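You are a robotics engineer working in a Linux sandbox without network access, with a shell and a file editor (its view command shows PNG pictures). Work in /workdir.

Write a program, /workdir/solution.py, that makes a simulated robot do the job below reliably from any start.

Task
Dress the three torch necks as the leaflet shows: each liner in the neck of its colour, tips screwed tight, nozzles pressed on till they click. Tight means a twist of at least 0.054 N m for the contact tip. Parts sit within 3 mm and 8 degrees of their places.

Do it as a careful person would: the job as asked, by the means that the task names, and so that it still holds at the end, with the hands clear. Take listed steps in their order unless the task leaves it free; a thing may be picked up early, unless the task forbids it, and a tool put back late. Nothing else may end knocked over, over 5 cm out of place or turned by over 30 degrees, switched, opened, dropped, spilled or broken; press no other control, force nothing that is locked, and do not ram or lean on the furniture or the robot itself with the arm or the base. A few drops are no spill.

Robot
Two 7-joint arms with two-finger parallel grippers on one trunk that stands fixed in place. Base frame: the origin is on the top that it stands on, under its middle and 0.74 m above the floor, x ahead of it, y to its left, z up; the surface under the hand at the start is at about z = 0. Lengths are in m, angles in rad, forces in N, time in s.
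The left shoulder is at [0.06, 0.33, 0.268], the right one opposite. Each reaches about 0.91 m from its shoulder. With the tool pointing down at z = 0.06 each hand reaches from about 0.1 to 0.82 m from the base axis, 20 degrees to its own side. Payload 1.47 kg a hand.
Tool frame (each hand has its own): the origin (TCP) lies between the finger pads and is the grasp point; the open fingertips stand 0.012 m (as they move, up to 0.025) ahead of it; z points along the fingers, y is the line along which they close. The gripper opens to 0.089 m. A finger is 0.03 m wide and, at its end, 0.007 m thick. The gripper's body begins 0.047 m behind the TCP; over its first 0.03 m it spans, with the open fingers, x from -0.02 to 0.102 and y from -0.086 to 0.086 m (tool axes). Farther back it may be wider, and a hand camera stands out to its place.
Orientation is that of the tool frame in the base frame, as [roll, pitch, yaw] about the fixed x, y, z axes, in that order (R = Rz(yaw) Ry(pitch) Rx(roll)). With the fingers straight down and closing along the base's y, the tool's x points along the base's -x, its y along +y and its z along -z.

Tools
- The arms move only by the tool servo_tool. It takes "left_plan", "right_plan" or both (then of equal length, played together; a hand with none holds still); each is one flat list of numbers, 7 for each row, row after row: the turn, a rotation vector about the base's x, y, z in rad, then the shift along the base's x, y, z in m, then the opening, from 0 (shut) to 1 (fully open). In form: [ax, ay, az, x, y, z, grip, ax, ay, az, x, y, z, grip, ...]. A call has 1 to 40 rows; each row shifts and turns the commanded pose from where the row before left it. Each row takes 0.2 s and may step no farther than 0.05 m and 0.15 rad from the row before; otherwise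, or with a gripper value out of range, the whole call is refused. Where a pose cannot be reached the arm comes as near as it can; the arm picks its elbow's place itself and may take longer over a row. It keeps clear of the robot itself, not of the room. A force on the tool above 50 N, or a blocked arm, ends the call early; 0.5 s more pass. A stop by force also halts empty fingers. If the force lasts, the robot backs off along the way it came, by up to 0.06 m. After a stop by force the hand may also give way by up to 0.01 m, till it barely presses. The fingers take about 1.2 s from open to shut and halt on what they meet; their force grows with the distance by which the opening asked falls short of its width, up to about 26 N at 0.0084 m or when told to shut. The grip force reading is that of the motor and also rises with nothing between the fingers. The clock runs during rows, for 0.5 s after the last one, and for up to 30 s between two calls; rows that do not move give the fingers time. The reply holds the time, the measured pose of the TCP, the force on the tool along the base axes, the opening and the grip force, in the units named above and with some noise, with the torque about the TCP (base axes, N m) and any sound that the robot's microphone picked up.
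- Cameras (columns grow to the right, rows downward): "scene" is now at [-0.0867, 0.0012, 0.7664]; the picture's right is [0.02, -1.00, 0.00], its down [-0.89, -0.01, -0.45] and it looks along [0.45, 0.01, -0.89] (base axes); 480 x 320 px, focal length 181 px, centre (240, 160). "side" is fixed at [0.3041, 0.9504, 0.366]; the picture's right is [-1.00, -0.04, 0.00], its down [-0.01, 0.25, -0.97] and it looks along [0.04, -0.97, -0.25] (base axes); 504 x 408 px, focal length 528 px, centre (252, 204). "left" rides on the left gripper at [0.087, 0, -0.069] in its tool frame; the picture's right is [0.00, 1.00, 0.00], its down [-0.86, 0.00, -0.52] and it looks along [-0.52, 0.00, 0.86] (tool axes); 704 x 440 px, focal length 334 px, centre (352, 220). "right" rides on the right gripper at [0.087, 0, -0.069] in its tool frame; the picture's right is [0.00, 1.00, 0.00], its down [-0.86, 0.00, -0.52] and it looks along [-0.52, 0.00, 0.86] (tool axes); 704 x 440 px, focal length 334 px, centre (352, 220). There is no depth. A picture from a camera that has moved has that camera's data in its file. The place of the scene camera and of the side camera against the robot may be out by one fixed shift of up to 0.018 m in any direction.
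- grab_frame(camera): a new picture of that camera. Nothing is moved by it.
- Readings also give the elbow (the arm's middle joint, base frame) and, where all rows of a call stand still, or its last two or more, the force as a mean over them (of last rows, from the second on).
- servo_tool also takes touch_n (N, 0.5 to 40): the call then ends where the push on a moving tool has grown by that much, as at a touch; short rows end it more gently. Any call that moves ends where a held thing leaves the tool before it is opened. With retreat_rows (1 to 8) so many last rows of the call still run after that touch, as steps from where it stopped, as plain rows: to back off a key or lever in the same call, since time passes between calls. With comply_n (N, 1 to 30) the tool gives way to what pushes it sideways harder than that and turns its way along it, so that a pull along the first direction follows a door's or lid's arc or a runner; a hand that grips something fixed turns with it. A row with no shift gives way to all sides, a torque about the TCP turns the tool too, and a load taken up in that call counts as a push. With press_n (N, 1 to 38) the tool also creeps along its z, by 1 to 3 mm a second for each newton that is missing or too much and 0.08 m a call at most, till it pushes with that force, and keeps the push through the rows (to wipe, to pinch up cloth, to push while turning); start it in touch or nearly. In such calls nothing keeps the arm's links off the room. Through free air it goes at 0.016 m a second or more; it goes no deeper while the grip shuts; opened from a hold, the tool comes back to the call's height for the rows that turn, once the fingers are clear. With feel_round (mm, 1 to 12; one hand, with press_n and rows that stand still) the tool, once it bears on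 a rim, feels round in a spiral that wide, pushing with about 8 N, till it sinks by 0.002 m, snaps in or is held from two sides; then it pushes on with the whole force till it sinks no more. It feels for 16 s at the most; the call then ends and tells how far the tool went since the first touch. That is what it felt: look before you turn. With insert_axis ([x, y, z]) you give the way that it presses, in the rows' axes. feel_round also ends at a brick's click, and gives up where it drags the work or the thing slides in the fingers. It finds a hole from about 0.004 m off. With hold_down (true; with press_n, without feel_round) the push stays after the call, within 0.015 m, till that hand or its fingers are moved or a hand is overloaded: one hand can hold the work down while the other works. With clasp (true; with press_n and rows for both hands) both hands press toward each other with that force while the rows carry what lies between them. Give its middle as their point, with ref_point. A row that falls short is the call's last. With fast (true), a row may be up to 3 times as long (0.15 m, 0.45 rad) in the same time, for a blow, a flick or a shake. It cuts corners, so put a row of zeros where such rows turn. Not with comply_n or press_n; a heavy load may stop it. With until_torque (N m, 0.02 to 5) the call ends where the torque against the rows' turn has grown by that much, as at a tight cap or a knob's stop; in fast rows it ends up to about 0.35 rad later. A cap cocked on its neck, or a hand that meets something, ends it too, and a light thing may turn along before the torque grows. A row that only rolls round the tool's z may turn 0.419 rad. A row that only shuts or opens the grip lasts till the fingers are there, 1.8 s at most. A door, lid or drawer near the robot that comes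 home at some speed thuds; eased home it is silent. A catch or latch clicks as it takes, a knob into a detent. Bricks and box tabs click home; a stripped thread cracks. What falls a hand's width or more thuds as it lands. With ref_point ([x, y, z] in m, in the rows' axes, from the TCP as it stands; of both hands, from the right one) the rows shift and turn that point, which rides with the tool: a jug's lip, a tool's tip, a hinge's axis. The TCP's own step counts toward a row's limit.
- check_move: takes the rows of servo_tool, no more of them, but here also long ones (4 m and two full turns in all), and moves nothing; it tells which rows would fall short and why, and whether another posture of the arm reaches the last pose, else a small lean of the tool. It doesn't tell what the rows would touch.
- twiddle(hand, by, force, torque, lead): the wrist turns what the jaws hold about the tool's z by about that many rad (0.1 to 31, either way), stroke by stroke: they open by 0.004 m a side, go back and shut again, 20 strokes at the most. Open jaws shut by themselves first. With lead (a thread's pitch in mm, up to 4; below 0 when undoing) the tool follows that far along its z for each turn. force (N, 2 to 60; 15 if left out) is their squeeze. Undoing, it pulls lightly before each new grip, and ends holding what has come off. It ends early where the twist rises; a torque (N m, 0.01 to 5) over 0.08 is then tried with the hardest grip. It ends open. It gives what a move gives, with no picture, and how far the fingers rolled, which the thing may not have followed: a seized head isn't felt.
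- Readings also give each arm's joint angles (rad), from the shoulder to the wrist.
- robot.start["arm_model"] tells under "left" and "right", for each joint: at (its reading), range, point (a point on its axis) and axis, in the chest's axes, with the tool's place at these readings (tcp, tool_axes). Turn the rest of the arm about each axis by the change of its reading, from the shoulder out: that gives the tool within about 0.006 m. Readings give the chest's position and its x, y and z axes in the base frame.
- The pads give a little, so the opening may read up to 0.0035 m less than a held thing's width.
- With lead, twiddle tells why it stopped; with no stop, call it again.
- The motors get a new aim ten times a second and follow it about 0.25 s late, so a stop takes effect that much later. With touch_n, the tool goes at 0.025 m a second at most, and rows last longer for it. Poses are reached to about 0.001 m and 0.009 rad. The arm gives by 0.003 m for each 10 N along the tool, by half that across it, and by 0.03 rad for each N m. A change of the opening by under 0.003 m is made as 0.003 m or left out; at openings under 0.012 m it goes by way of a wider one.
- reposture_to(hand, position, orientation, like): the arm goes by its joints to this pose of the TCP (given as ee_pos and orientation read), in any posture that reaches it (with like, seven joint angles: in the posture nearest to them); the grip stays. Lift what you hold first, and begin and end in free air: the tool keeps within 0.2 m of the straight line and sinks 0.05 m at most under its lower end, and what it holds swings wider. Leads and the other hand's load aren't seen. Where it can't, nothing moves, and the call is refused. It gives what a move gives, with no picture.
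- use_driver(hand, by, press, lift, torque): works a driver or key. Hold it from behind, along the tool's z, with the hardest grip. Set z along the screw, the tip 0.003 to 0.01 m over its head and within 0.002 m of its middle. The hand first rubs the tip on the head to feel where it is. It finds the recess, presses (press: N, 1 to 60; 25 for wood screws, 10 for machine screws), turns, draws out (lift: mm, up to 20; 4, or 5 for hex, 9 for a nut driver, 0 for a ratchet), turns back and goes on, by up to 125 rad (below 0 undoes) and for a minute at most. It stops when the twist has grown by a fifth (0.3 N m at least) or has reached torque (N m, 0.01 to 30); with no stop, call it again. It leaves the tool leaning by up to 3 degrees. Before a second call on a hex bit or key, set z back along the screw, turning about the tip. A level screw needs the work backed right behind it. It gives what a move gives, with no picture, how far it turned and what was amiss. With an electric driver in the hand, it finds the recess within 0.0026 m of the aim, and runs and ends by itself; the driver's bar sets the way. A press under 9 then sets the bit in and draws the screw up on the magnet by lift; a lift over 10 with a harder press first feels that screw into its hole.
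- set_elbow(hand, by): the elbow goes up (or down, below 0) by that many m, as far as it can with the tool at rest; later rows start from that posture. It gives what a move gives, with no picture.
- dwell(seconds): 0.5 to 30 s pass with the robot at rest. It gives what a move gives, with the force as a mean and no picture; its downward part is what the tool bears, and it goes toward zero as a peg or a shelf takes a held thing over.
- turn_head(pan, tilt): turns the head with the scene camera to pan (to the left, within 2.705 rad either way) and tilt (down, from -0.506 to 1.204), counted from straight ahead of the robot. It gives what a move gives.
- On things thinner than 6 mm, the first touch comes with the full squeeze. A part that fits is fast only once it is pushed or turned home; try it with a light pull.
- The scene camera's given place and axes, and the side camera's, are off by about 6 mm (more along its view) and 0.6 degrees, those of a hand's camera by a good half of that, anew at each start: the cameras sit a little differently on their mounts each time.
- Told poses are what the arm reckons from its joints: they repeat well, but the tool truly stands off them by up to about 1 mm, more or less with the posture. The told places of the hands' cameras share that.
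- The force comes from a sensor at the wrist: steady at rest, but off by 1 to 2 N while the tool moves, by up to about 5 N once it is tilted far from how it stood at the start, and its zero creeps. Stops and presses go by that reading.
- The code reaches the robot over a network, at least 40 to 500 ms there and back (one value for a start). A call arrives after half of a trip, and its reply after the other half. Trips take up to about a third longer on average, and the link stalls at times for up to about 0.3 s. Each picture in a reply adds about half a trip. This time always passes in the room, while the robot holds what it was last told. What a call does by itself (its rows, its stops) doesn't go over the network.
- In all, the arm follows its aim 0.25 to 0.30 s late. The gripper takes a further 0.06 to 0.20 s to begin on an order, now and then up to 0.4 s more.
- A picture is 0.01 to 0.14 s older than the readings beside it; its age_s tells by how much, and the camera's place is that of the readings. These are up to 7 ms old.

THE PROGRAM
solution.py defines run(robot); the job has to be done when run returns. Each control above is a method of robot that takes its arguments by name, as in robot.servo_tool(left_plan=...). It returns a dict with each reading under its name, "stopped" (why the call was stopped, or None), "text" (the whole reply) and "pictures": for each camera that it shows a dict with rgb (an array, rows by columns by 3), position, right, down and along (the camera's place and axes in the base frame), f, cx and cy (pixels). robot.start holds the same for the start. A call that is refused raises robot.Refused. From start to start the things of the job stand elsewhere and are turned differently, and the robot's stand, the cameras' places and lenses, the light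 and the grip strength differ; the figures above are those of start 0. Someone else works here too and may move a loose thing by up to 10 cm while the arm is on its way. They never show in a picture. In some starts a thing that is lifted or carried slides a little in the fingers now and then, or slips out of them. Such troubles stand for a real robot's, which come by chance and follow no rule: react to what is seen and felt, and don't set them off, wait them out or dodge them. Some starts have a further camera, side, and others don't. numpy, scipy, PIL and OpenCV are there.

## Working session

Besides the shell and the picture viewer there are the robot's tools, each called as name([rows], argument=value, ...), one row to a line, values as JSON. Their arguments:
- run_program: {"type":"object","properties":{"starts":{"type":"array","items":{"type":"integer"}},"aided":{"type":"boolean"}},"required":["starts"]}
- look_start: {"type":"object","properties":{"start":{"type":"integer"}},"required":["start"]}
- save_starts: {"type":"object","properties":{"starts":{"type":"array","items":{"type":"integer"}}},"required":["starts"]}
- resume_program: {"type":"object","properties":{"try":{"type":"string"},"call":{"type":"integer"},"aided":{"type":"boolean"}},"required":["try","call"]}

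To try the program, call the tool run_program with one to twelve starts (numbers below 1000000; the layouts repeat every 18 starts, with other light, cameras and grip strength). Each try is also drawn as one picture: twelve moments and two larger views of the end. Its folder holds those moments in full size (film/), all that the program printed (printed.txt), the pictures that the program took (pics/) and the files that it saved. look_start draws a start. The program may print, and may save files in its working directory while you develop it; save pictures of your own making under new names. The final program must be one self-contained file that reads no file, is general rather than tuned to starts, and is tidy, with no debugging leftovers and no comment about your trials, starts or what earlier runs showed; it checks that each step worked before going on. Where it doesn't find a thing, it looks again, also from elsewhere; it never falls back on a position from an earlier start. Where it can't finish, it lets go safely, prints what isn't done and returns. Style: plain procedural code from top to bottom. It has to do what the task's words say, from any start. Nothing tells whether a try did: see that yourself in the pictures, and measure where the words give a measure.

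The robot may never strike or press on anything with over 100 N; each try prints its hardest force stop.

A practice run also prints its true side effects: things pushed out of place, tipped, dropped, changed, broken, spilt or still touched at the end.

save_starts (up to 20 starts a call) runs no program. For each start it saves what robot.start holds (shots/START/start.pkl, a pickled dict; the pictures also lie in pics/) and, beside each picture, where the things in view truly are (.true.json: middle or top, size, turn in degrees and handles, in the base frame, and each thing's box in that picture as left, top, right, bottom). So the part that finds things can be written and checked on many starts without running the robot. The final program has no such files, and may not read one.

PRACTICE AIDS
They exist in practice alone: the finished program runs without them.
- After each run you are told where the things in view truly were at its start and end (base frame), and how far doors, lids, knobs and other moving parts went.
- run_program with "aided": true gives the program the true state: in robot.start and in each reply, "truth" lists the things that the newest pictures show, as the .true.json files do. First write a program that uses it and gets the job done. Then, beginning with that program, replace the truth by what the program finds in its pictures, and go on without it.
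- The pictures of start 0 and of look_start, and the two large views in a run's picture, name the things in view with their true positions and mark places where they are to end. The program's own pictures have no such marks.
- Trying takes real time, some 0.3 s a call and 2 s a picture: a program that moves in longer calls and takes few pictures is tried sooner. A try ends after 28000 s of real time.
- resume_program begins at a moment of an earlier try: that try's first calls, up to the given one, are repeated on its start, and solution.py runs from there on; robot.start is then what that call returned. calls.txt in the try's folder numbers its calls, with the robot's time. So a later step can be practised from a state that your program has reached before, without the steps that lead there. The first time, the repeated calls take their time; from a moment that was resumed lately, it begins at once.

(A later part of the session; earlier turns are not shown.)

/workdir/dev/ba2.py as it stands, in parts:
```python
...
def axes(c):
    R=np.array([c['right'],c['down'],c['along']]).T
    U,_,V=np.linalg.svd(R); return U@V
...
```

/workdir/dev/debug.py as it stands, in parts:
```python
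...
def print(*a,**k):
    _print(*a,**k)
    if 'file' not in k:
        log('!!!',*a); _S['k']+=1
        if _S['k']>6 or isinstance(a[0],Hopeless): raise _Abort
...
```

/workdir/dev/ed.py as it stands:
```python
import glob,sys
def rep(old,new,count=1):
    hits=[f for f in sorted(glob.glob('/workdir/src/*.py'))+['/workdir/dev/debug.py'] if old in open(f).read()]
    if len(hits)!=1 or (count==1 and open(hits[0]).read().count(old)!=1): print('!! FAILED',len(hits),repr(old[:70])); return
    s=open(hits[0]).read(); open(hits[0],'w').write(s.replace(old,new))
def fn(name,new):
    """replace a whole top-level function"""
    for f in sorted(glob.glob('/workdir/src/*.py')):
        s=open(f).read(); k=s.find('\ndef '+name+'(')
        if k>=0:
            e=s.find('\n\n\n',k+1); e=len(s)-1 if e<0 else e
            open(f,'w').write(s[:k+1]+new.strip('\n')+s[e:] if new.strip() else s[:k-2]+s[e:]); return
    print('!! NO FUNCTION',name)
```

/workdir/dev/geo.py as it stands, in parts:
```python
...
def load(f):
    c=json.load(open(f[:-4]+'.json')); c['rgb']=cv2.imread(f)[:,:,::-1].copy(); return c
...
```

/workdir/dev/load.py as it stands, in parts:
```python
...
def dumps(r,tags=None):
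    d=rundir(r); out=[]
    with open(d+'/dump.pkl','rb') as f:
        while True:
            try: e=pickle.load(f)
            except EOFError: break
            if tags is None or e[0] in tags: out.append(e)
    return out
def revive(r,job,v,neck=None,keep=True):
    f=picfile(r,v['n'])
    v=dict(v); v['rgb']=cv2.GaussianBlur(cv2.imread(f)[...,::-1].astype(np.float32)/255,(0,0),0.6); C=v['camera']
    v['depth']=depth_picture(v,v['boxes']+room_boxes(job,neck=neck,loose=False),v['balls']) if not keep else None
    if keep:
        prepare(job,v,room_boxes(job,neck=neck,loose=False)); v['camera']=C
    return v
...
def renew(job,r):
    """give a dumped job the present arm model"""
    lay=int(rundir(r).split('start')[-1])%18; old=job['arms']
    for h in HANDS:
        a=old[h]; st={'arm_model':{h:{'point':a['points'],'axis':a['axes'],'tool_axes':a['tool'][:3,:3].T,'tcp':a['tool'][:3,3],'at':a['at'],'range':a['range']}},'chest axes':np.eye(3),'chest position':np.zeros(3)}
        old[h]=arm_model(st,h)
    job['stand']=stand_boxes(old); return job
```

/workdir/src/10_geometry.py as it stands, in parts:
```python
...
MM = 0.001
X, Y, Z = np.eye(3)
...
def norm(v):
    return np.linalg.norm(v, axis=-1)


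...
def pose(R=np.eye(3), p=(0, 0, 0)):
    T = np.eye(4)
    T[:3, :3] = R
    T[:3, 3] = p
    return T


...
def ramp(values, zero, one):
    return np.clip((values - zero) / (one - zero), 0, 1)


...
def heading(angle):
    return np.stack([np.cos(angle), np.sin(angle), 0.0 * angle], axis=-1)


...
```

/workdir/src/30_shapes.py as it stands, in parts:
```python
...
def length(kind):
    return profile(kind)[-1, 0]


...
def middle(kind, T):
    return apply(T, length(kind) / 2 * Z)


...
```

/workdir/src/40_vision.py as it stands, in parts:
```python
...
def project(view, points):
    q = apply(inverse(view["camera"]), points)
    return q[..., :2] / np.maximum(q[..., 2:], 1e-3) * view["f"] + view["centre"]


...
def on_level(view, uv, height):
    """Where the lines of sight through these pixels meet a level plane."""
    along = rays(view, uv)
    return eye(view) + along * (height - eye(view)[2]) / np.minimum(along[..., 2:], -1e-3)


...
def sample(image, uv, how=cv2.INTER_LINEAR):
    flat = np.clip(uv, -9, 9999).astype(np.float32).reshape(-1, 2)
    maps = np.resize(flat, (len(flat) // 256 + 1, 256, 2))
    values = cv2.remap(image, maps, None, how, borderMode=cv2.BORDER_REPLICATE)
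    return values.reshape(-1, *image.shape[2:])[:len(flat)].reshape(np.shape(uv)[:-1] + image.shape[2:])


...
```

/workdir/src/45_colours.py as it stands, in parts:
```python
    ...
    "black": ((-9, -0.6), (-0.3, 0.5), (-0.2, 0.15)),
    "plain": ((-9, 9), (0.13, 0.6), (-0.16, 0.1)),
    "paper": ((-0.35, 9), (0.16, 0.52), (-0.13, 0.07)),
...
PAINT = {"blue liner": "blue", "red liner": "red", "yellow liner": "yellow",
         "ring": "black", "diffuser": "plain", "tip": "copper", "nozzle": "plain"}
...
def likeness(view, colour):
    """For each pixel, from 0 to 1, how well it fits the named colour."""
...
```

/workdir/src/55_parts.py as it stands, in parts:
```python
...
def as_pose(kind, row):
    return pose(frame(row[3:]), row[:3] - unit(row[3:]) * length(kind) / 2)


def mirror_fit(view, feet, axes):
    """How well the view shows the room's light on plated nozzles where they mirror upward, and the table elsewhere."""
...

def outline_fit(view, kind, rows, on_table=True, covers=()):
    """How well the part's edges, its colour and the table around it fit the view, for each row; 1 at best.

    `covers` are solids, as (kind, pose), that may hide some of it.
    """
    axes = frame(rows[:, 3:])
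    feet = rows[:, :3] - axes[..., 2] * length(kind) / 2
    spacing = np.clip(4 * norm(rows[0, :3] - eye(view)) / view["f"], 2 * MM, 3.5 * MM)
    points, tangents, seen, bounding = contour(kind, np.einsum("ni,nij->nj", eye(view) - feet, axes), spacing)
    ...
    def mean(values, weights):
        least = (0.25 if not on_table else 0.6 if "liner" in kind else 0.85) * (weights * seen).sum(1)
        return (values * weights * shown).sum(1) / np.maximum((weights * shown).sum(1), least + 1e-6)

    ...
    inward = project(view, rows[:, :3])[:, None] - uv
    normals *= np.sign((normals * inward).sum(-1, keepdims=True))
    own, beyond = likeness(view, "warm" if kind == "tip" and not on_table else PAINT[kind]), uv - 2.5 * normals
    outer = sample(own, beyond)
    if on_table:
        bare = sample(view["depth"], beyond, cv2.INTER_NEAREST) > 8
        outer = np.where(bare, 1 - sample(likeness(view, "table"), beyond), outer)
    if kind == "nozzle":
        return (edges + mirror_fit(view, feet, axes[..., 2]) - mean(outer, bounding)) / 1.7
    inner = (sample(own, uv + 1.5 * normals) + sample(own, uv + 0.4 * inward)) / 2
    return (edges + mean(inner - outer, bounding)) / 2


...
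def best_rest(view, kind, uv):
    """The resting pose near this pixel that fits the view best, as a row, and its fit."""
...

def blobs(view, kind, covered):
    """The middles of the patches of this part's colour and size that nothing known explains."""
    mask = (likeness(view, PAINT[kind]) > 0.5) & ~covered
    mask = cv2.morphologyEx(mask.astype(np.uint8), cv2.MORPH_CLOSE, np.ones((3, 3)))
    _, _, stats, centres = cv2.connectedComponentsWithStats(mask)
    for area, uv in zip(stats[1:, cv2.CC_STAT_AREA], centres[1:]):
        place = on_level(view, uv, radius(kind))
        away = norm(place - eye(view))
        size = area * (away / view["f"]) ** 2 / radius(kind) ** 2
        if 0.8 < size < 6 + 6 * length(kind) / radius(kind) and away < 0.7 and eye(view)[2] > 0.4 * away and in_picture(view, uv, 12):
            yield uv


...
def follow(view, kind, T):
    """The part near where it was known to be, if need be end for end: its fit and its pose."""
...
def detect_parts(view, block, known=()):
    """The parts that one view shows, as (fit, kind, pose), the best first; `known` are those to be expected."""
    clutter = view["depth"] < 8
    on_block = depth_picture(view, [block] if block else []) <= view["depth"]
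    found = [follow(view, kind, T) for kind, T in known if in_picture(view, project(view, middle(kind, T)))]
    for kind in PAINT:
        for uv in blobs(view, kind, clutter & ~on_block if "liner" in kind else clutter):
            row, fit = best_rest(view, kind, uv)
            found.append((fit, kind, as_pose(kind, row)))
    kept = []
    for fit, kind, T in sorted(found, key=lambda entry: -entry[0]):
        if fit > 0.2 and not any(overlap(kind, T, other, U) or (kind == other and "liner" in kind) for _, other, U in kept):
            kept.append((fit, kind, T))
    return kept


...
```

View /workdir/v/a.png

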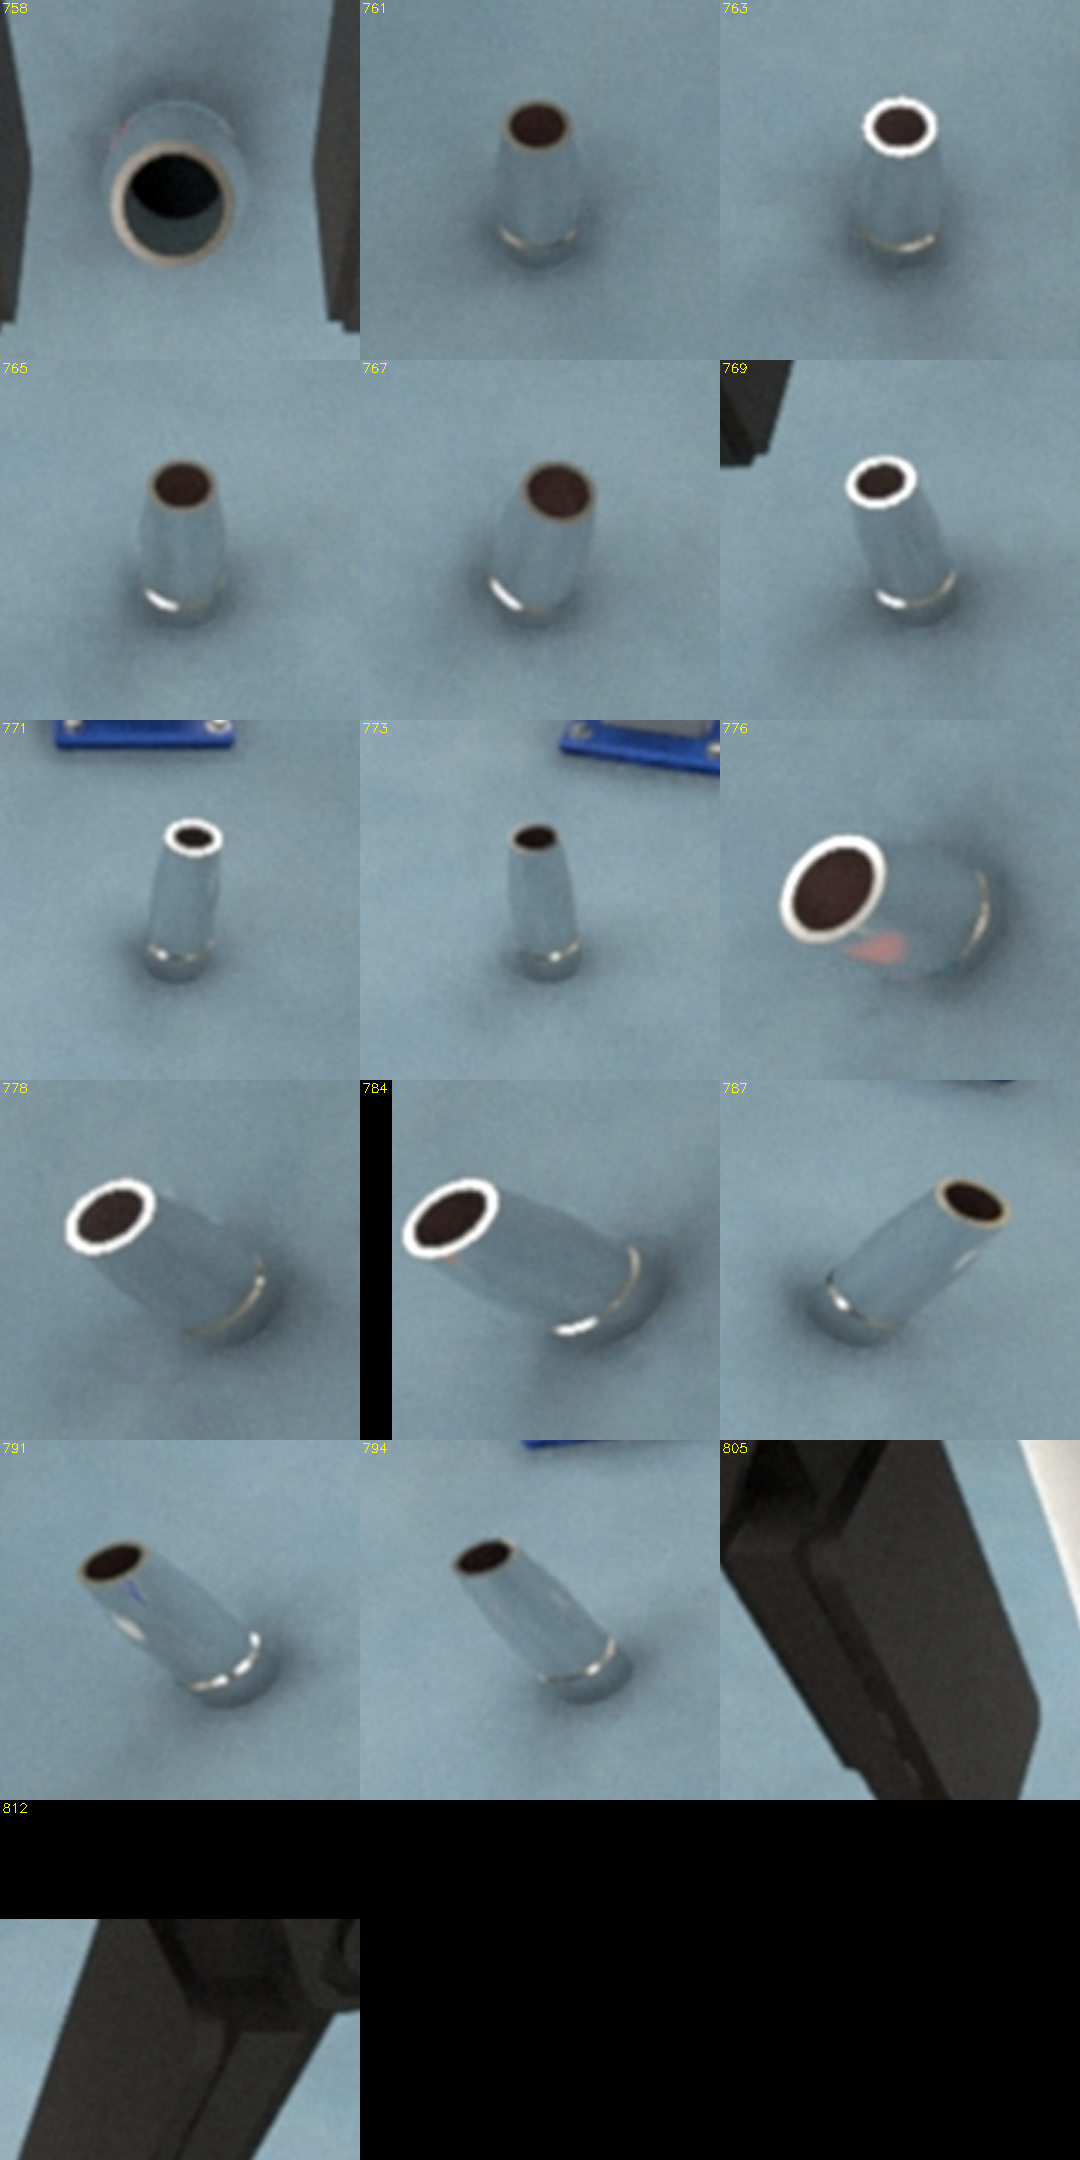

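```bash
cd /workdir; grep -n -A45 '===== nozzle' runs/016_start8/log.txt | tail -75 | cut -c1-200 | head -60
```

```text
898-  683 repos r 1516.1 [ 456.1 -108.   240.5] F [0.7, 0.3, 0.9] Tz 0.04 w 0.0257  e [ 0.2 -0.1  0.5] [ 1. -1. -0.]  
899-  684 repos r 1517.8 [329.5  22.6 249.5] F [0.7, 0.5, 1.1] Tz 0.05 w 0.0257  e [-0.1  0.5  0. ] [-4. -1.  1.]  
900-  685 repos r 1519.5 [239.5  36.4 240. ] F [0.2, 0.7, 1.1] Tz -0.01 w 0.0257  e [-0.5 -0.4  0. ] [ 1. -1.  1.]  
901-  686 repos r 1521.1 [240.2  44.3 170.5] F [0.3, 0.4, 1.9] Tz 0.02 w 0.0257  e [-0.1  0.1 -0.2] [-2. -3. -2.]  
902-  687 repos r 1522.7 [240.3  36.5  96.1] F [0.2, 0.0, 1.7] Tz 0.0 w 0.0257  e [ 0.3 -0.3 -0.3] [ 1.  3. -1.]  
903-  688 repos l 1525.5 [253.  791.  313.2] F [-0.3, -1.4, 0.3] Tz -0.04 w 0.04  e [ 0.2 -0.1 -0.4] [-2.  2.  2.]  
904-  689 repos l 1527.5 [510.  482.2 227.1] F [-0.3, -1.5, 0.3] Tz 0.14 w 0.04  e [-0.5 -0.6 -0.2] [-2.  2. -0.]  
905-  690 repos l 1529.4 [239.1 118.9 160.9] F [-0.5, -1.3, 1.3] Tz 0.02 w 0.04  e [-0.9 -0.3 -0.1] [-3. -7.  1.]  
906-  691 pic left
907-  692 pic right
908-   gauge fit 0.34 in tool [ 7.7  0.1 14.1] [-1.    -0.001 -0.005] moved [-0.6  0.1  0. ] foot [240.4  42.4  81.9] [0.003 0.693 0.721] bias {'l': array([0.7, 0.5, 0.6]), 'r': array([0.5, 0.3, 0.7])
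909-  693 servo l 1532.0 [239.5 102.2 144.1] F [-0.3, -1.1, 1.0] Tz 0.02 w 0.04  e [-0.6 -0.2  0.1] [-4. -1. -3.]  
910-  694 servo l 1534.7 [239.7  78.1 119.1] F [-0.1, -1.4, 1.1] Tz -0.01 w 0.04 {'touch_n': 4} e [-0.3 -0.   0.3] [-4. -3. -3.]  
911-  695 servo l 1536.4 [239.4  78.3 118.9] F [-0.7, -1.9, 2.0] Tz 0.14 w 0.0257  e [-0.6  0.2  0.1] [-1. -1. -1.]  
912-  696 servo r 1537.8 [240.1  36.7  96.4] F [0.1, 0.6, 2.1] Tz -0.02 w 0.0415  e [ 0.1 -0.1  0. ] [0. 3. 0.]  
913-  697 servo r 1539.3 [239.7   0.8 130.9] F [0.0, 1.0, 2.0] Tz -0.03 w 0.0415  e [-0.3 -0.2 -0.3] [-3.  3. -1.]  
914-bring_to_neck left nozzle red
915-  698 repos r 1541.4 [238.4   1.2 189.6] F [0.4, 0.7, 1.8] Tz 0.02 w 0.0415  e [-0.5 -0.  -0.4] [-1.  3. -3.]  
916-  699 repos r 1543.4 [ 448.1 -192.7  257.4] F [-0.2, 1.4, 1.8] Tz -0.11 w 0.0415  e [ 0.2 -0.5  0.1] [-1.  4.  2.]  
917-  700 repos r 1546.2 [ 403.8 -536.9  295.9] F [-0.2, 0.6, 0.9] Tz -0.02 w 0.0415  e [-0.2  0.6  0.5] [-2. -1.  4.]  
918-  701 repos r 1548.4 [  48.7 -709.   339.4] F [0.1, 0.5, 0.5] Tz 0.04 w 0.0415  e [-0.2  0.8 -0.6] [-3. -7.  0.]  
919-  702 repos l 1550.5 [238.6  78.6 240.6] F [0.0, -1.2, 0.6] Tz 0.0 w 0.0257  e [-0.4  0.2  0.6] [-2. -3. -1.]  
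920-  703 repos l 1552.6 [439.3  -8.  330.2] F [-0.2, -1.2, 0.7] Tz 0.12 w 0.0257  e [-0.5  0.2  0.2] [-1. -1.  0.]  
921-  704 reposture_to REFUSED it found no way there; nothing moved
922-  705 servo l 1554.3 [481.9 -12.  348.1] F [0.4, -1.4, 3.3] Tz 0.11 w 0.0257  e [0.2 0.  3.6] [-3. -5. -2.]  
923-  706 servo l 1555.5 [504.8 -10.8 335.3] F [-0.4, -1.3, 0.0] Tz 0.15 w 0.0257  e [-0.5  0.2 -3.2] [-3.  2.  3.]  
924-  707 servo l 1556.8 [504.9 -12.  315. ] F [-0.2, -1.6, 0.1] Tz 0.16 w 0.0257  e [ 0.1 -0.3 -0.1] [ 2. -2.  3.]  
925-  708 repos l 1558.8 [339.8 -48.7 227.6] F [-0.1, -1.7, 0.1] Tz 0.0 w 0.0257  e [-0.2 -0.1  0.2] [-4. -0. -2.]  
--
960:===== nozzle yellow after call 736 cpu 165 wall 1642
961-pick nozzle
962-   plan nozzle [ 173. -289.] ('shift', 'right', 8.8, 'tilt 36')
963-  737 repos l 1622.4 [339.7 -48.7 239.9] F [-0.3, -1.8, 0.6] Tz -0.01 w 0.04  e [ 0.   0.4 -0.1] [-0.  1. -1.]  
964-  738 repos l 1625.1 [502.3 289.4 276.5] F [-0.4, -1.8, 0.7] Tz -0.01 w 0.04  e [ 0.2 -0.9 -0.1] [2. 3. 0.]  
965-  739 repos l 1627.1 [359.7 613.7 310.1] F [-0.2, -1.7, 0.9] Tz 0.0 w 0.04  e [-1.2  0.2  0. ] [-5. -1.  1.]  
966-  740 repos l 1629.9 [ 48.5 709.4 339.6] F [-0.2, -1.9, 0.9] Tz -0.01 w 0.04  e [-0.2 -0.5 -0.4] [ 2.  2. -1.]  
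967-  741 servo r 1631.7 [ 434.2 -102.5  237. ] F [0.7, 0.8, 1.5] Tz 0.11 w 0.0391  e [-0.4  0.5 -0.2] [-2. -1.  2.]  
968-  742 repos r 1633.7 [ 352.8 -235.3  157. ] F [0.7, 0.6, 1.3] Tz 0.1 w 0.0391  e [-0.8 -0.1  0. ] [ 2. -0.  1.]  
969-  743 repos r 1635.6 [ 208.8 -311.5   74.3] F [0.6, 0.6, 1.7] Tz 0.08 w 0.0391  e [-0.3 -0.3 -0.4] [-2. -0.  1.]  
970-  744 pic right
971-   part nozzle [ 172.3 -287.6   12.8] yaw -31 rise 0.00 seen 0.58 fit 1.00 | truth d=[-0.3  0.6  0.2] tilt 90 yaw -32.0 z [0.0, 0.026]
972-   plan nozzle [ 172. -288.] ('shift', 'right', 8.7, 'tilt 36')
973-  745 servo r 1646.5 [ 203.3 -307.2   66.3] F [0.6, 0.4, 1.7] Tz 0.08 w 0.0391  e [-0.1 -0.7 -0.3] [-1.  0.  0.]  
974-  747 servo r 1649.5 [ 180.5 -292.8   30.4] F [0.5, 0.6, 1.7] Tz 0.09 w 0.0391 {'touch_n': 5} e [-0.3 -0.1  0.2] [-1.  0.  0.]  
975-  748 servo r 1651.2 [ 180.5 -292.9   30.5] F [0.5, 0.2, 1.4] Tz 0.07 w 0.0257  e [-0.3 -0.2  0.3] [-2. -0.  0.]  
976-  749 servo r 1653.0 [ 208.4 -310.1   75.2] F [0.9, 0.9, 0.7] Tz 0.12 w 0.0257  e [ 0.  -0.6  0.5] [-1.  0.  0.]  
977-put_down right
978-  750 reposture_to REFUSED it found no way there; nothing moved
979-  751 servo r 1656.7 [ 252.2 -305.1   82.9] F [0.4, 0.7, 1.2] Tz 0.07 w 0.0257  e [ 0.1 -0.7  0.4] [ 1. -3. -0.]  
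980-  752 servo r 1658.9 [ 304.8 -316.1   88.4] F [0.9, 0.8, 1.5] Tz 0.09 w 0.0257  e [ 0.4 -0.2  0.3] [4. 2. 1.]  
981-  753 servo r 1661.4 [ 360.2 -348.4   92.1] F [0.0, 1.0, 1.8] Tz -0.05 w 0.0257  e [ 0.8 -0.7  0.3] [ 0. -2. -3.]  
982-  754 servo r 1663.2 [ 359.4 -347.9   49.4] F [0.0, 1.0, 1.9] Tz -0.04 w 0.0257  e [-0.  -0.2  0.6] [ 0. -1. -6.]  
983-  755 servo r 1665.8 [ 359.7 -348.7   37.6] F [0.0, 1.0, 2.6] Tz -0.05 w 0.0257 {'touch_n': 3} e [ 0.3 -1.   3.8] [ 0. -1. -4.]  ['stopped in row 8 (right hand): the force on the tool changed by a
984-  756 servo r 1667.0 [ 359.7 -348.6   37.5] F [-0.2, 1.1, 2.0] Tz -0.06 w 0.0381  e [ 0.3 -0.9 -0.1] [ 0. -1. -4.]  
985-  757 servo r 1668.5 [ 359.8 -348.4   92.5] F [0.3, 1.1, 2.5] Tz -0.01 w 0.0381  e [ 0.4 -0.7 -0.1] [-3. -3.  0.]  
986-  758 pic right
987-   part ring [ 361.8 -324.2    6. ] yaw 0 rise 1.00 seen 0.57 fit 0.34 | truth d=[-21.8 189.2  92. ] tilt 0 yaw -120.0 z [0.092, 0.104]
988-pick nozzle
989-  759 repos r 1672.7 [ 340.5 -259.5  195.2] F [0.3, 0.6, 0.4] Tz 0.05 w 0.0381  e [-0.1 -0.   0. ] [ 0. -2.  1.]  
990-  760 servo r 1674.6 [ 340.7 -259.3  195.3] F [0.0, 0.5, 0.8] Tz 0.05 w 0.0887  e [0.1 0.2 0.1] [-0. -0.  1.]  
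```

```bash
cd /workdir; cat > /tmp/e.py <<'E'
exec(open('/workdir/dev/ed.py').read())
rep('''    "plain": (''','''    "dark": ((-9, -0.6), (-0.3, 1.0), (-0.4, 0.15)),
    "plain": (''')
rep('''def outline_fit(view, kind''','''def mouth_fit(view, feet, axes):
    """How well the view shows the dark mouth of standing nozzles, which mirror the table everywhere else."""
    tops, around = (feet + length("nozzle") * axes)[:, None], heading(np.arange(8) * np.pi / 4)
    within, beyond = (sample(likeness(view, "dark"), project(view, tops + size * around)).mean(1) for size in (4 * MM, 10 * MM))
    centre = sample(likeness(view, "dark"), project(view, tops[:, 0]))
    return 0.8 * (within * centre - beyond) * ramp(axes[:, 2], 0.9, 1)


def outline_fit(view, kind''')
rep('''        return (edges + mirror_fit(view, feet, axes[..., 2]) - mean(outer, bounding)) / 1.7''','''        sheen = mirror_fit(view, feet, axes[..., 2]) + mouth_fit(view, feet, axes[..., 2])
        return (edges + sheen - mean(outer, bounding)) / 1.7''')
rep('''def blobs(view, kind, covered):
    """The middles of the patches of this part's colour and size that nothing known explains."""
    mask = (likeness(view, PAINT[kind]) > 0.5) & ~covered''','''def blobs(view, kind, colour, covered):
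    """The middles of the patches of this colour and of the part's size that nothing known explains."""
    mask = (likeness(view, colour) > 0.5) & ~covered''')
rep('''        for uv in blobs(view, kind, clutter & ~on_block if "liner" in kind else clutter):
            row, fit = best_rest(view, kind, uv)
            found.append((fit, kind, as_pose(kind, row)))
''','''        for uv in blobs(view, kind, PAINT[kind], clutter & ~on_block if "liner" in kind else clutter):
            row, fit = best_rest(view, kind, uv)
            found.append((fit, kind, as_pose(kind, row)))
    for uv in blobs(view, "diffuser", "dark", clutter):
        foot = on_level(view, uv, length("nozzle")) * [1, 1, 0]
        if mouth_fit(view, foot[None], Z[None])[0] > 0.5:
            found.append(follow(view, "nozzle", pose(p=foot)))
''')
E
python3 /tmp/e.py; cat > /tmp/s.py <<'E'
exec(open('/workdir/dev/load.py').read())
r='016_start8'; ims=[]
for e in dumps(r,('update',)):
    if 750<=e[1]<800:
        job,v=e[2]; job=renew(job,r); P=np.array([.36,-.331,.027]); v=revive(r,job,v)
        print(v['n'],[(round(f,2),k,((middle(k,T)-P)*1e3).round(1).tolist(),T[2,2].round(1)) for f,k,T in detect_parts(v,job['block']) if norm(middle(k,T)-P)<.1])
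for r in ('019_start25','019_start26','019_start35','018_start10','019_start49'):
  n=0
  for e in dumps(r,('update',))[:40]:
        job,v=e[2]; job=renew(job,r); v=revive(r,job,v); n+=1
        for uv in blobs(v,'diffuser','dark',v['depth']<8):
            foot=on_level(v,uv,.054)*[1,1,0]; m=mouth_fit(v,foot[None],Z[None])[0]
            if m>.4: print(r,v['n'],foot.round(3),round(m,2),round(follow(v,'nozzle',pose(p=foot))[0],2))
E
OMP_NUM_THREADS=1 python3 /tmp/s.py
```

```text
758 [(np.float64(0.64), 'nozzle', [1.0, 0.1, 0.0], np.float64(1.0))]
761 [(np.float64(0.68), 'nozzle', [-0.4, 2.4, 0.0], np.float64(1.0)), (np.float64(0.54), 'diffuser', [9.0, -31.2, -20.0], np.float64(1.0))]
763 [(np.float64(0.68), 'diffuser', [-31.7, -8.7, -17.0], np.float64(0.0)), (np.float64(0.58), 'nozzle', [2.5, 0.9, 0.0], np.float64(1.0))]
765 [(np.float64(0.68), 'nozzle', [1.4, -1.5, 0.0], np.float64(1.0)), (np.float64(0.55), 'diffuser', [-7.9, 31.6, -20.0], np.float64(1.0))]
767 [(np.float64(0.65), 'nozzle', [1.7, -1.2, 0.0], np.float64(1.0)), (np.float64(0.57), 'diffuser', [-3.2, 26.1, -20.0], np.float64(1.0))]
769 [(np.float64(0.67), 'nozzle', [2.3, -1.1, 0.0], np.float64(1.0)), (np.float64(0.63), 'diffuser', [-34.0, 26.7, -17.0], np.float64(0.0)), (np.float64(0.24), 'nozzle', [-42.0, -4.6, -0.0], np.float64(1.0))]
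771 [(np.float64(0.65), 'nozzle', [0.7, -2.8, 0.0], np.float64(1.0)), (np.float64(0.51), 'diffuser', [13.7, 63.2, -17.0], np.float64(0.0))]
773 [(np.float64(0.76), 'nozzle', [2.7, -3.2, 0.0], np.float64(1.0)), (np.float64(0.46), 'diffuser', [-22.6, 57.0, -20.0], np.float64(1.0))]
776 [(np.float64(0.51), 'diffuser', [-16.1, -18.5, -17.0], np.float64(0.0)), (np.float64(0.5), 'nozzle', [1.5, -0.3, 0.0], np.float64(1.0))]
778 [(np.float64(0.63), 'nozzle', [2.0, -0.4, 0.0], np.float64(1.0)), (np.float64(0.59), 'diffuser', [-42.0, -11.4, -17.0], np.float64(0.0))]
781 []
784 [(np.float64(0.69), 'nozzle', [1.1, -1.3, 0.0], np.float64(1.0)), (np.float64(0.53), 'diffuser', [-39.5, 30.1, -17.0], np.float64(0.0))]
787 [(np.float64(0.72), 'nozzle', [1.5, -1.3, 0.0], np.float64(1.0)), (np.float64(0.38), 'diffuser', [26.5, 55.9, -20.0], np.float64(1.0))]
791 [(np.float64(0.71), 'nozzle', [-0.6, 3.9, 0.0], np.float64(1.0)), (np.float64(0.42), 'diffuser', [24.5, -58.0, -20.0], np.float64(1.0))]
794 [(np.float64(0.77), 'nozzle', [2.1, -2.6, 0.0], np.float64(1.0)), (np.float64(0.41), 'diffuser', [-36.1, 57.6, -20.0], np.float64(1.0))]
796 []
798 []
019_start25 5 [0.484 0.304 0.   ] 0.41 0.64
019_start25 5 [0.32  0.198 0.   ] 0.69 0.39
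019_start25 5 [0.184 0.179 0.   ] 0.45 0.32
019_start25 8 [0.233 0.386 0.   ] 0.41 0.3
019_start25 8 [0.294 0.251 0.   ] 0.74 0.48
019_start25 8 [0.312 0.191 0.   ] 0.78 0.51
019_start25 11 [0.306 0.181 0.   ] 0.8 0.61
019_start25 11 [0.289 0.24  0.   ] 0.73 0.42
019_start25 11 [ 0.27  -0.258  0.   ] 0.56 0.32
019_start25 11 [0.226 0.377 0.   ] 0.48 0.24
019_start25 15 [0.309 0.198 0.   ] 0.71 0.43
019_start25 15 [0.291 0.257 0.   ] 0.78 0.55
019_start25 26 [0.303 0.158 0.   ] 0.45 0.28
019_start25 26 [ 0.16  -0.343  0.   ] 0.46 0.32
019_start25 37 [0.402 0.113 0.   ] 0.48 0.38
019_start25 37 [0.335 0.198 0.   ] 0.6 0.36
019_start25 68 [0.295 0.18  0.   ] 0.8 0.52
019_start25 68 [0.279 0.23  0.   ] 0.43 0.32
019_start25 98 [0.285 0.248 0.   ] 0.8 0.53
019_start25 128 [0.462 0.283 0.   ] 0.7 0.47
019_start25 162 [0.407 0.046 0.   ] 0.7 0.47
019_start25 196 [0.15  0.185 0.   ] 0.67 0.5
019_start25 205 [0.212 0.144 0.   ] 0.8 0.54
019_start25 207 [0.229 0.213 0.   ] 0.48 0.26
019_start25 210 [0.175 0.131 0.   ] 0.69 0.51
019_start25 562 [ 0.189 -0.151  0.   ] 0.43 0.34
019_start25 622 [ 0.204 -0.407  0.   ] 0.44 0.25
019_start25 622 [ 0.277 -0.373  0.   ] 0.45 0.36
019_start25 710 [ 0.361 -0.279  0.   ] 0.51 0.39
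019_start25 720 [ 0.36 -0.27  0.  ] 0.47 0.3
019_start25 723 [ 0.362 -0.268  0.   ] 0.53 0.39
019_start26 5 [0.551 0.331 0.   ] 0.8 0.66
019_start26 5 [ 0.47  -0.029  0.   ] 0.7 0.39
019_start26 8 [0.277 0.283 0.   ] 0.55 0.32
019_start26 11 [0.27  0.272 0.   ] 0.53 0.28
019_start26 15 [0.274 0.291 0.   ] 0.66 0.43
019_start26 26 [ 0.269 -0.127  0.   ] 0.8 0.66
019_start26 30 [ 0.273 -0.145  0.   ] 0.59 0.33
019_start26 97 [0.328 0.242 0.   ] 0.77 0.5
019_start26 126 [ 0.195 -0.086  0.   ] 0.69 0.49
019_start26 156 [0.422 0.083 0.   ] 0.7 0.54
019_start26 185 [0.299 0.244 0.   ] 0.73 0.54
019_start26 217 [ 0.268 -0.208  0.   ] 0.59 0.35
019_start26 217 [ 0.319 -0.249  0.   ] 0.47 0.24
019_start26 571 [ 0.425 -0.36   0.   ] 0.5 0.35
019_start26 637 [ 0.452 -0.138  0.   ] 0.55 0.37
019_start26 718 [ 0.356 -0.286  0.   ] 0.42 0.37
019_start35 7 [0.407 0.263 0.   ] 0.76 0.55
019_start35 10 [0.399 0.256 0.   ] 0.8 0.73
019_start35 17 [0.397 0.263 0.   ] 0.8 0.72
019_start35 32 [ 0.184 -0.25   0.   ] 0.49 0.28
019_start35 69 [0.337 0.069 0.   ] 0.71 0.48
019_start35 69 [0.335 0.104 0.   ] 0.47 0.25
019_start35 98 [0.339 0.091 0.   ] 0.6 0.48
019_start35 98 [0.336 0.126 0.   ] 0.8 0.61
019_start35 130 [ 0.399 -0.026  0.   ] 0.53 0.24
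019_start35 130 [0.332 0.06  0.   ] 0.68 0.49
019_start35 160 [0.313 0.124 0.   ] 0.71 0.51
019_start35 189 [ 0.168 -0.243  0.   ] 0.8 0.62
019_start35 189 [ 0.178 -0.217  0.   ] 0.63 0.37
019_start35 189 [ 0.174 -0.188  0.   ] 0.7 0.17
019_start35 189 [ 0.233 -0.148  0.   ] 0.48 0.28
019_start35 371 [ 0.42  -0.363  0.   ] 0.6 0.32
019_start35 498 [ 0.446 -0.355  0.   ] 0.51 0.37
019_start35 647 [ 0.182 -0.107  0.   ] 0.53 0.33
019_start35 660 [ 0.114 -0.159  0.   ] 0.41 0.3
019_start35 671 [0.392 0.093 0.   ] 0.51 0.16
019_start35 674 [0.395 0.089 0.   ] 0.44 0.22
019_start35 688 [0.301 0.198 0.   ] 0.46 0.31
018_start10 9 [0.329 0.313 0.   ] 0.44 0.31
018_start10 9 [0.359 0.245 0.   ] 0.46 0.6
018_start10 9 [0.452 0.212 0.   ] 0.68 0.5
018_start10 16 [0.327 0.317 0.   ] 0.76 0.65
018_start10 37 [0.334 0.174 0.   ] 0.45 0.11
018_start10 55 [ 0.315 -0.062  0.   ] 0.45 0.24
018_start10 65 [0.328 0.251 0.   ] 0.52 0.42
018_start10 77 [0.456 0.204 0.   ] 0.8 0.56
018_start10 77 [0.388 0.23  0.   ] 0.47 0.32
018_start10 99 [0.238 0.063 0.   ] 0.45 0.29
018_start10 120 [0.452 0.219 0.   ] 0.79 0.55
018_start10 123 [0.314 0.038 0.   ] 0.57 0.35
018_start10 125 [ 0.26  -0.076  0.   ] 0.41 0.32
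018_start10 128 [ 0.245 -0.113  0.   ] 0.57 0.43
018_start10 141 [0.236 0.063 0.   ] 0.46 0.3
018_start10 192 [ 0.229 -0.048  0.   ] 0.4 0.43
018_start10 195 [ 0.238 -0.07   0.   ] 0.63 0.41
018_start10 206 [ 0.228 -0.045  0.   ] 0.4 0.41
018_start10 206 [ 0.297 -0.064  0.   ] 0.4 0.17
018_start10 241 [ 0.243 -0.057  0.   ] 0.75 0.52
018_start10 256 [ 0.285 -0.258  0.   ] 0.46 0.3
018_start10 260 [ 0.261 -0.055  0.   ] 0.74 0.33
018_start10 279 [ 0.26  -0.054  0.   ] 0.76 0.33
018_start10 299 [ 0.264 -0.047  0.   ] 0.77 0.11
018_start10 299 [ 0.333 -0.075  0.   ] 0.42 -0.01
018_start10 310 [ 0.182 -0.028  0.   ] 0.73 0.57
019_start49 12 [0.332 0.352 0.   ] 0.42 0.26
019_start49 12 [0.242 0.105 0.   ] 0.62 0.46
019_start49 16 [0.335 0.371 0.   ] 0.58 0.44
019_start49 24 [ 0.274 -0.072  0.   ] 0.47 0.25
019_start49 27 [ 0.268 -0.101  0.   ] 0.58 0.09
019_start49 27 [0.239 0.084 0.   ] 0.59 0.34
019_start49 38 [0.428 0.161 0.   ] 0.8 0.65
019_start49 126 [0.4   0.141 0.   ] 0.62 0.49
019_start49 157 [0.121 0.044 0.   ] 0.67 0.47
019_start49 157 [ 0.142 -0.092  0.   ] 0.49 0.2
019_start49 188 [0.514 0.227 0.   ] 0.66 0.46
019_start49 220 [ 0.214 -0.002  0.   ] 0.47 0.34
019_start49 220 [ 0.229 -0.053  0.   ] 0.46 0.27
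019_start49 316 [ 0.257 -0.023  0.   ] 0.48 -0.39
019_start49 318 [ 0.267 -0.088  0.   ] 0.43 0.18
019_start49 318 [ 0.244 -0.019  0.   ] 0.67 -0.72
019_start49 320 [ 0.2   -0.009  0.   ] 0.49 0.08
019_start49 320 [ 0.147 -0.114  0.   ] 0.49 0.29
019_start49 323 [ 0.18  -0.028  0.   ] 0.41 0.22
019_start49 502 [ 0.256 -0.099  0.   ] 0.5 0.15
019_start49 585 [ 0.147 -0.152  0.   ] 0.6 0.38
019_start49 643 [ 0.375 -0.482  0.   ] 0.68 0.38
019_start49 705 [ 0.383 -0.379  0.   ] 0.55 0.39
```

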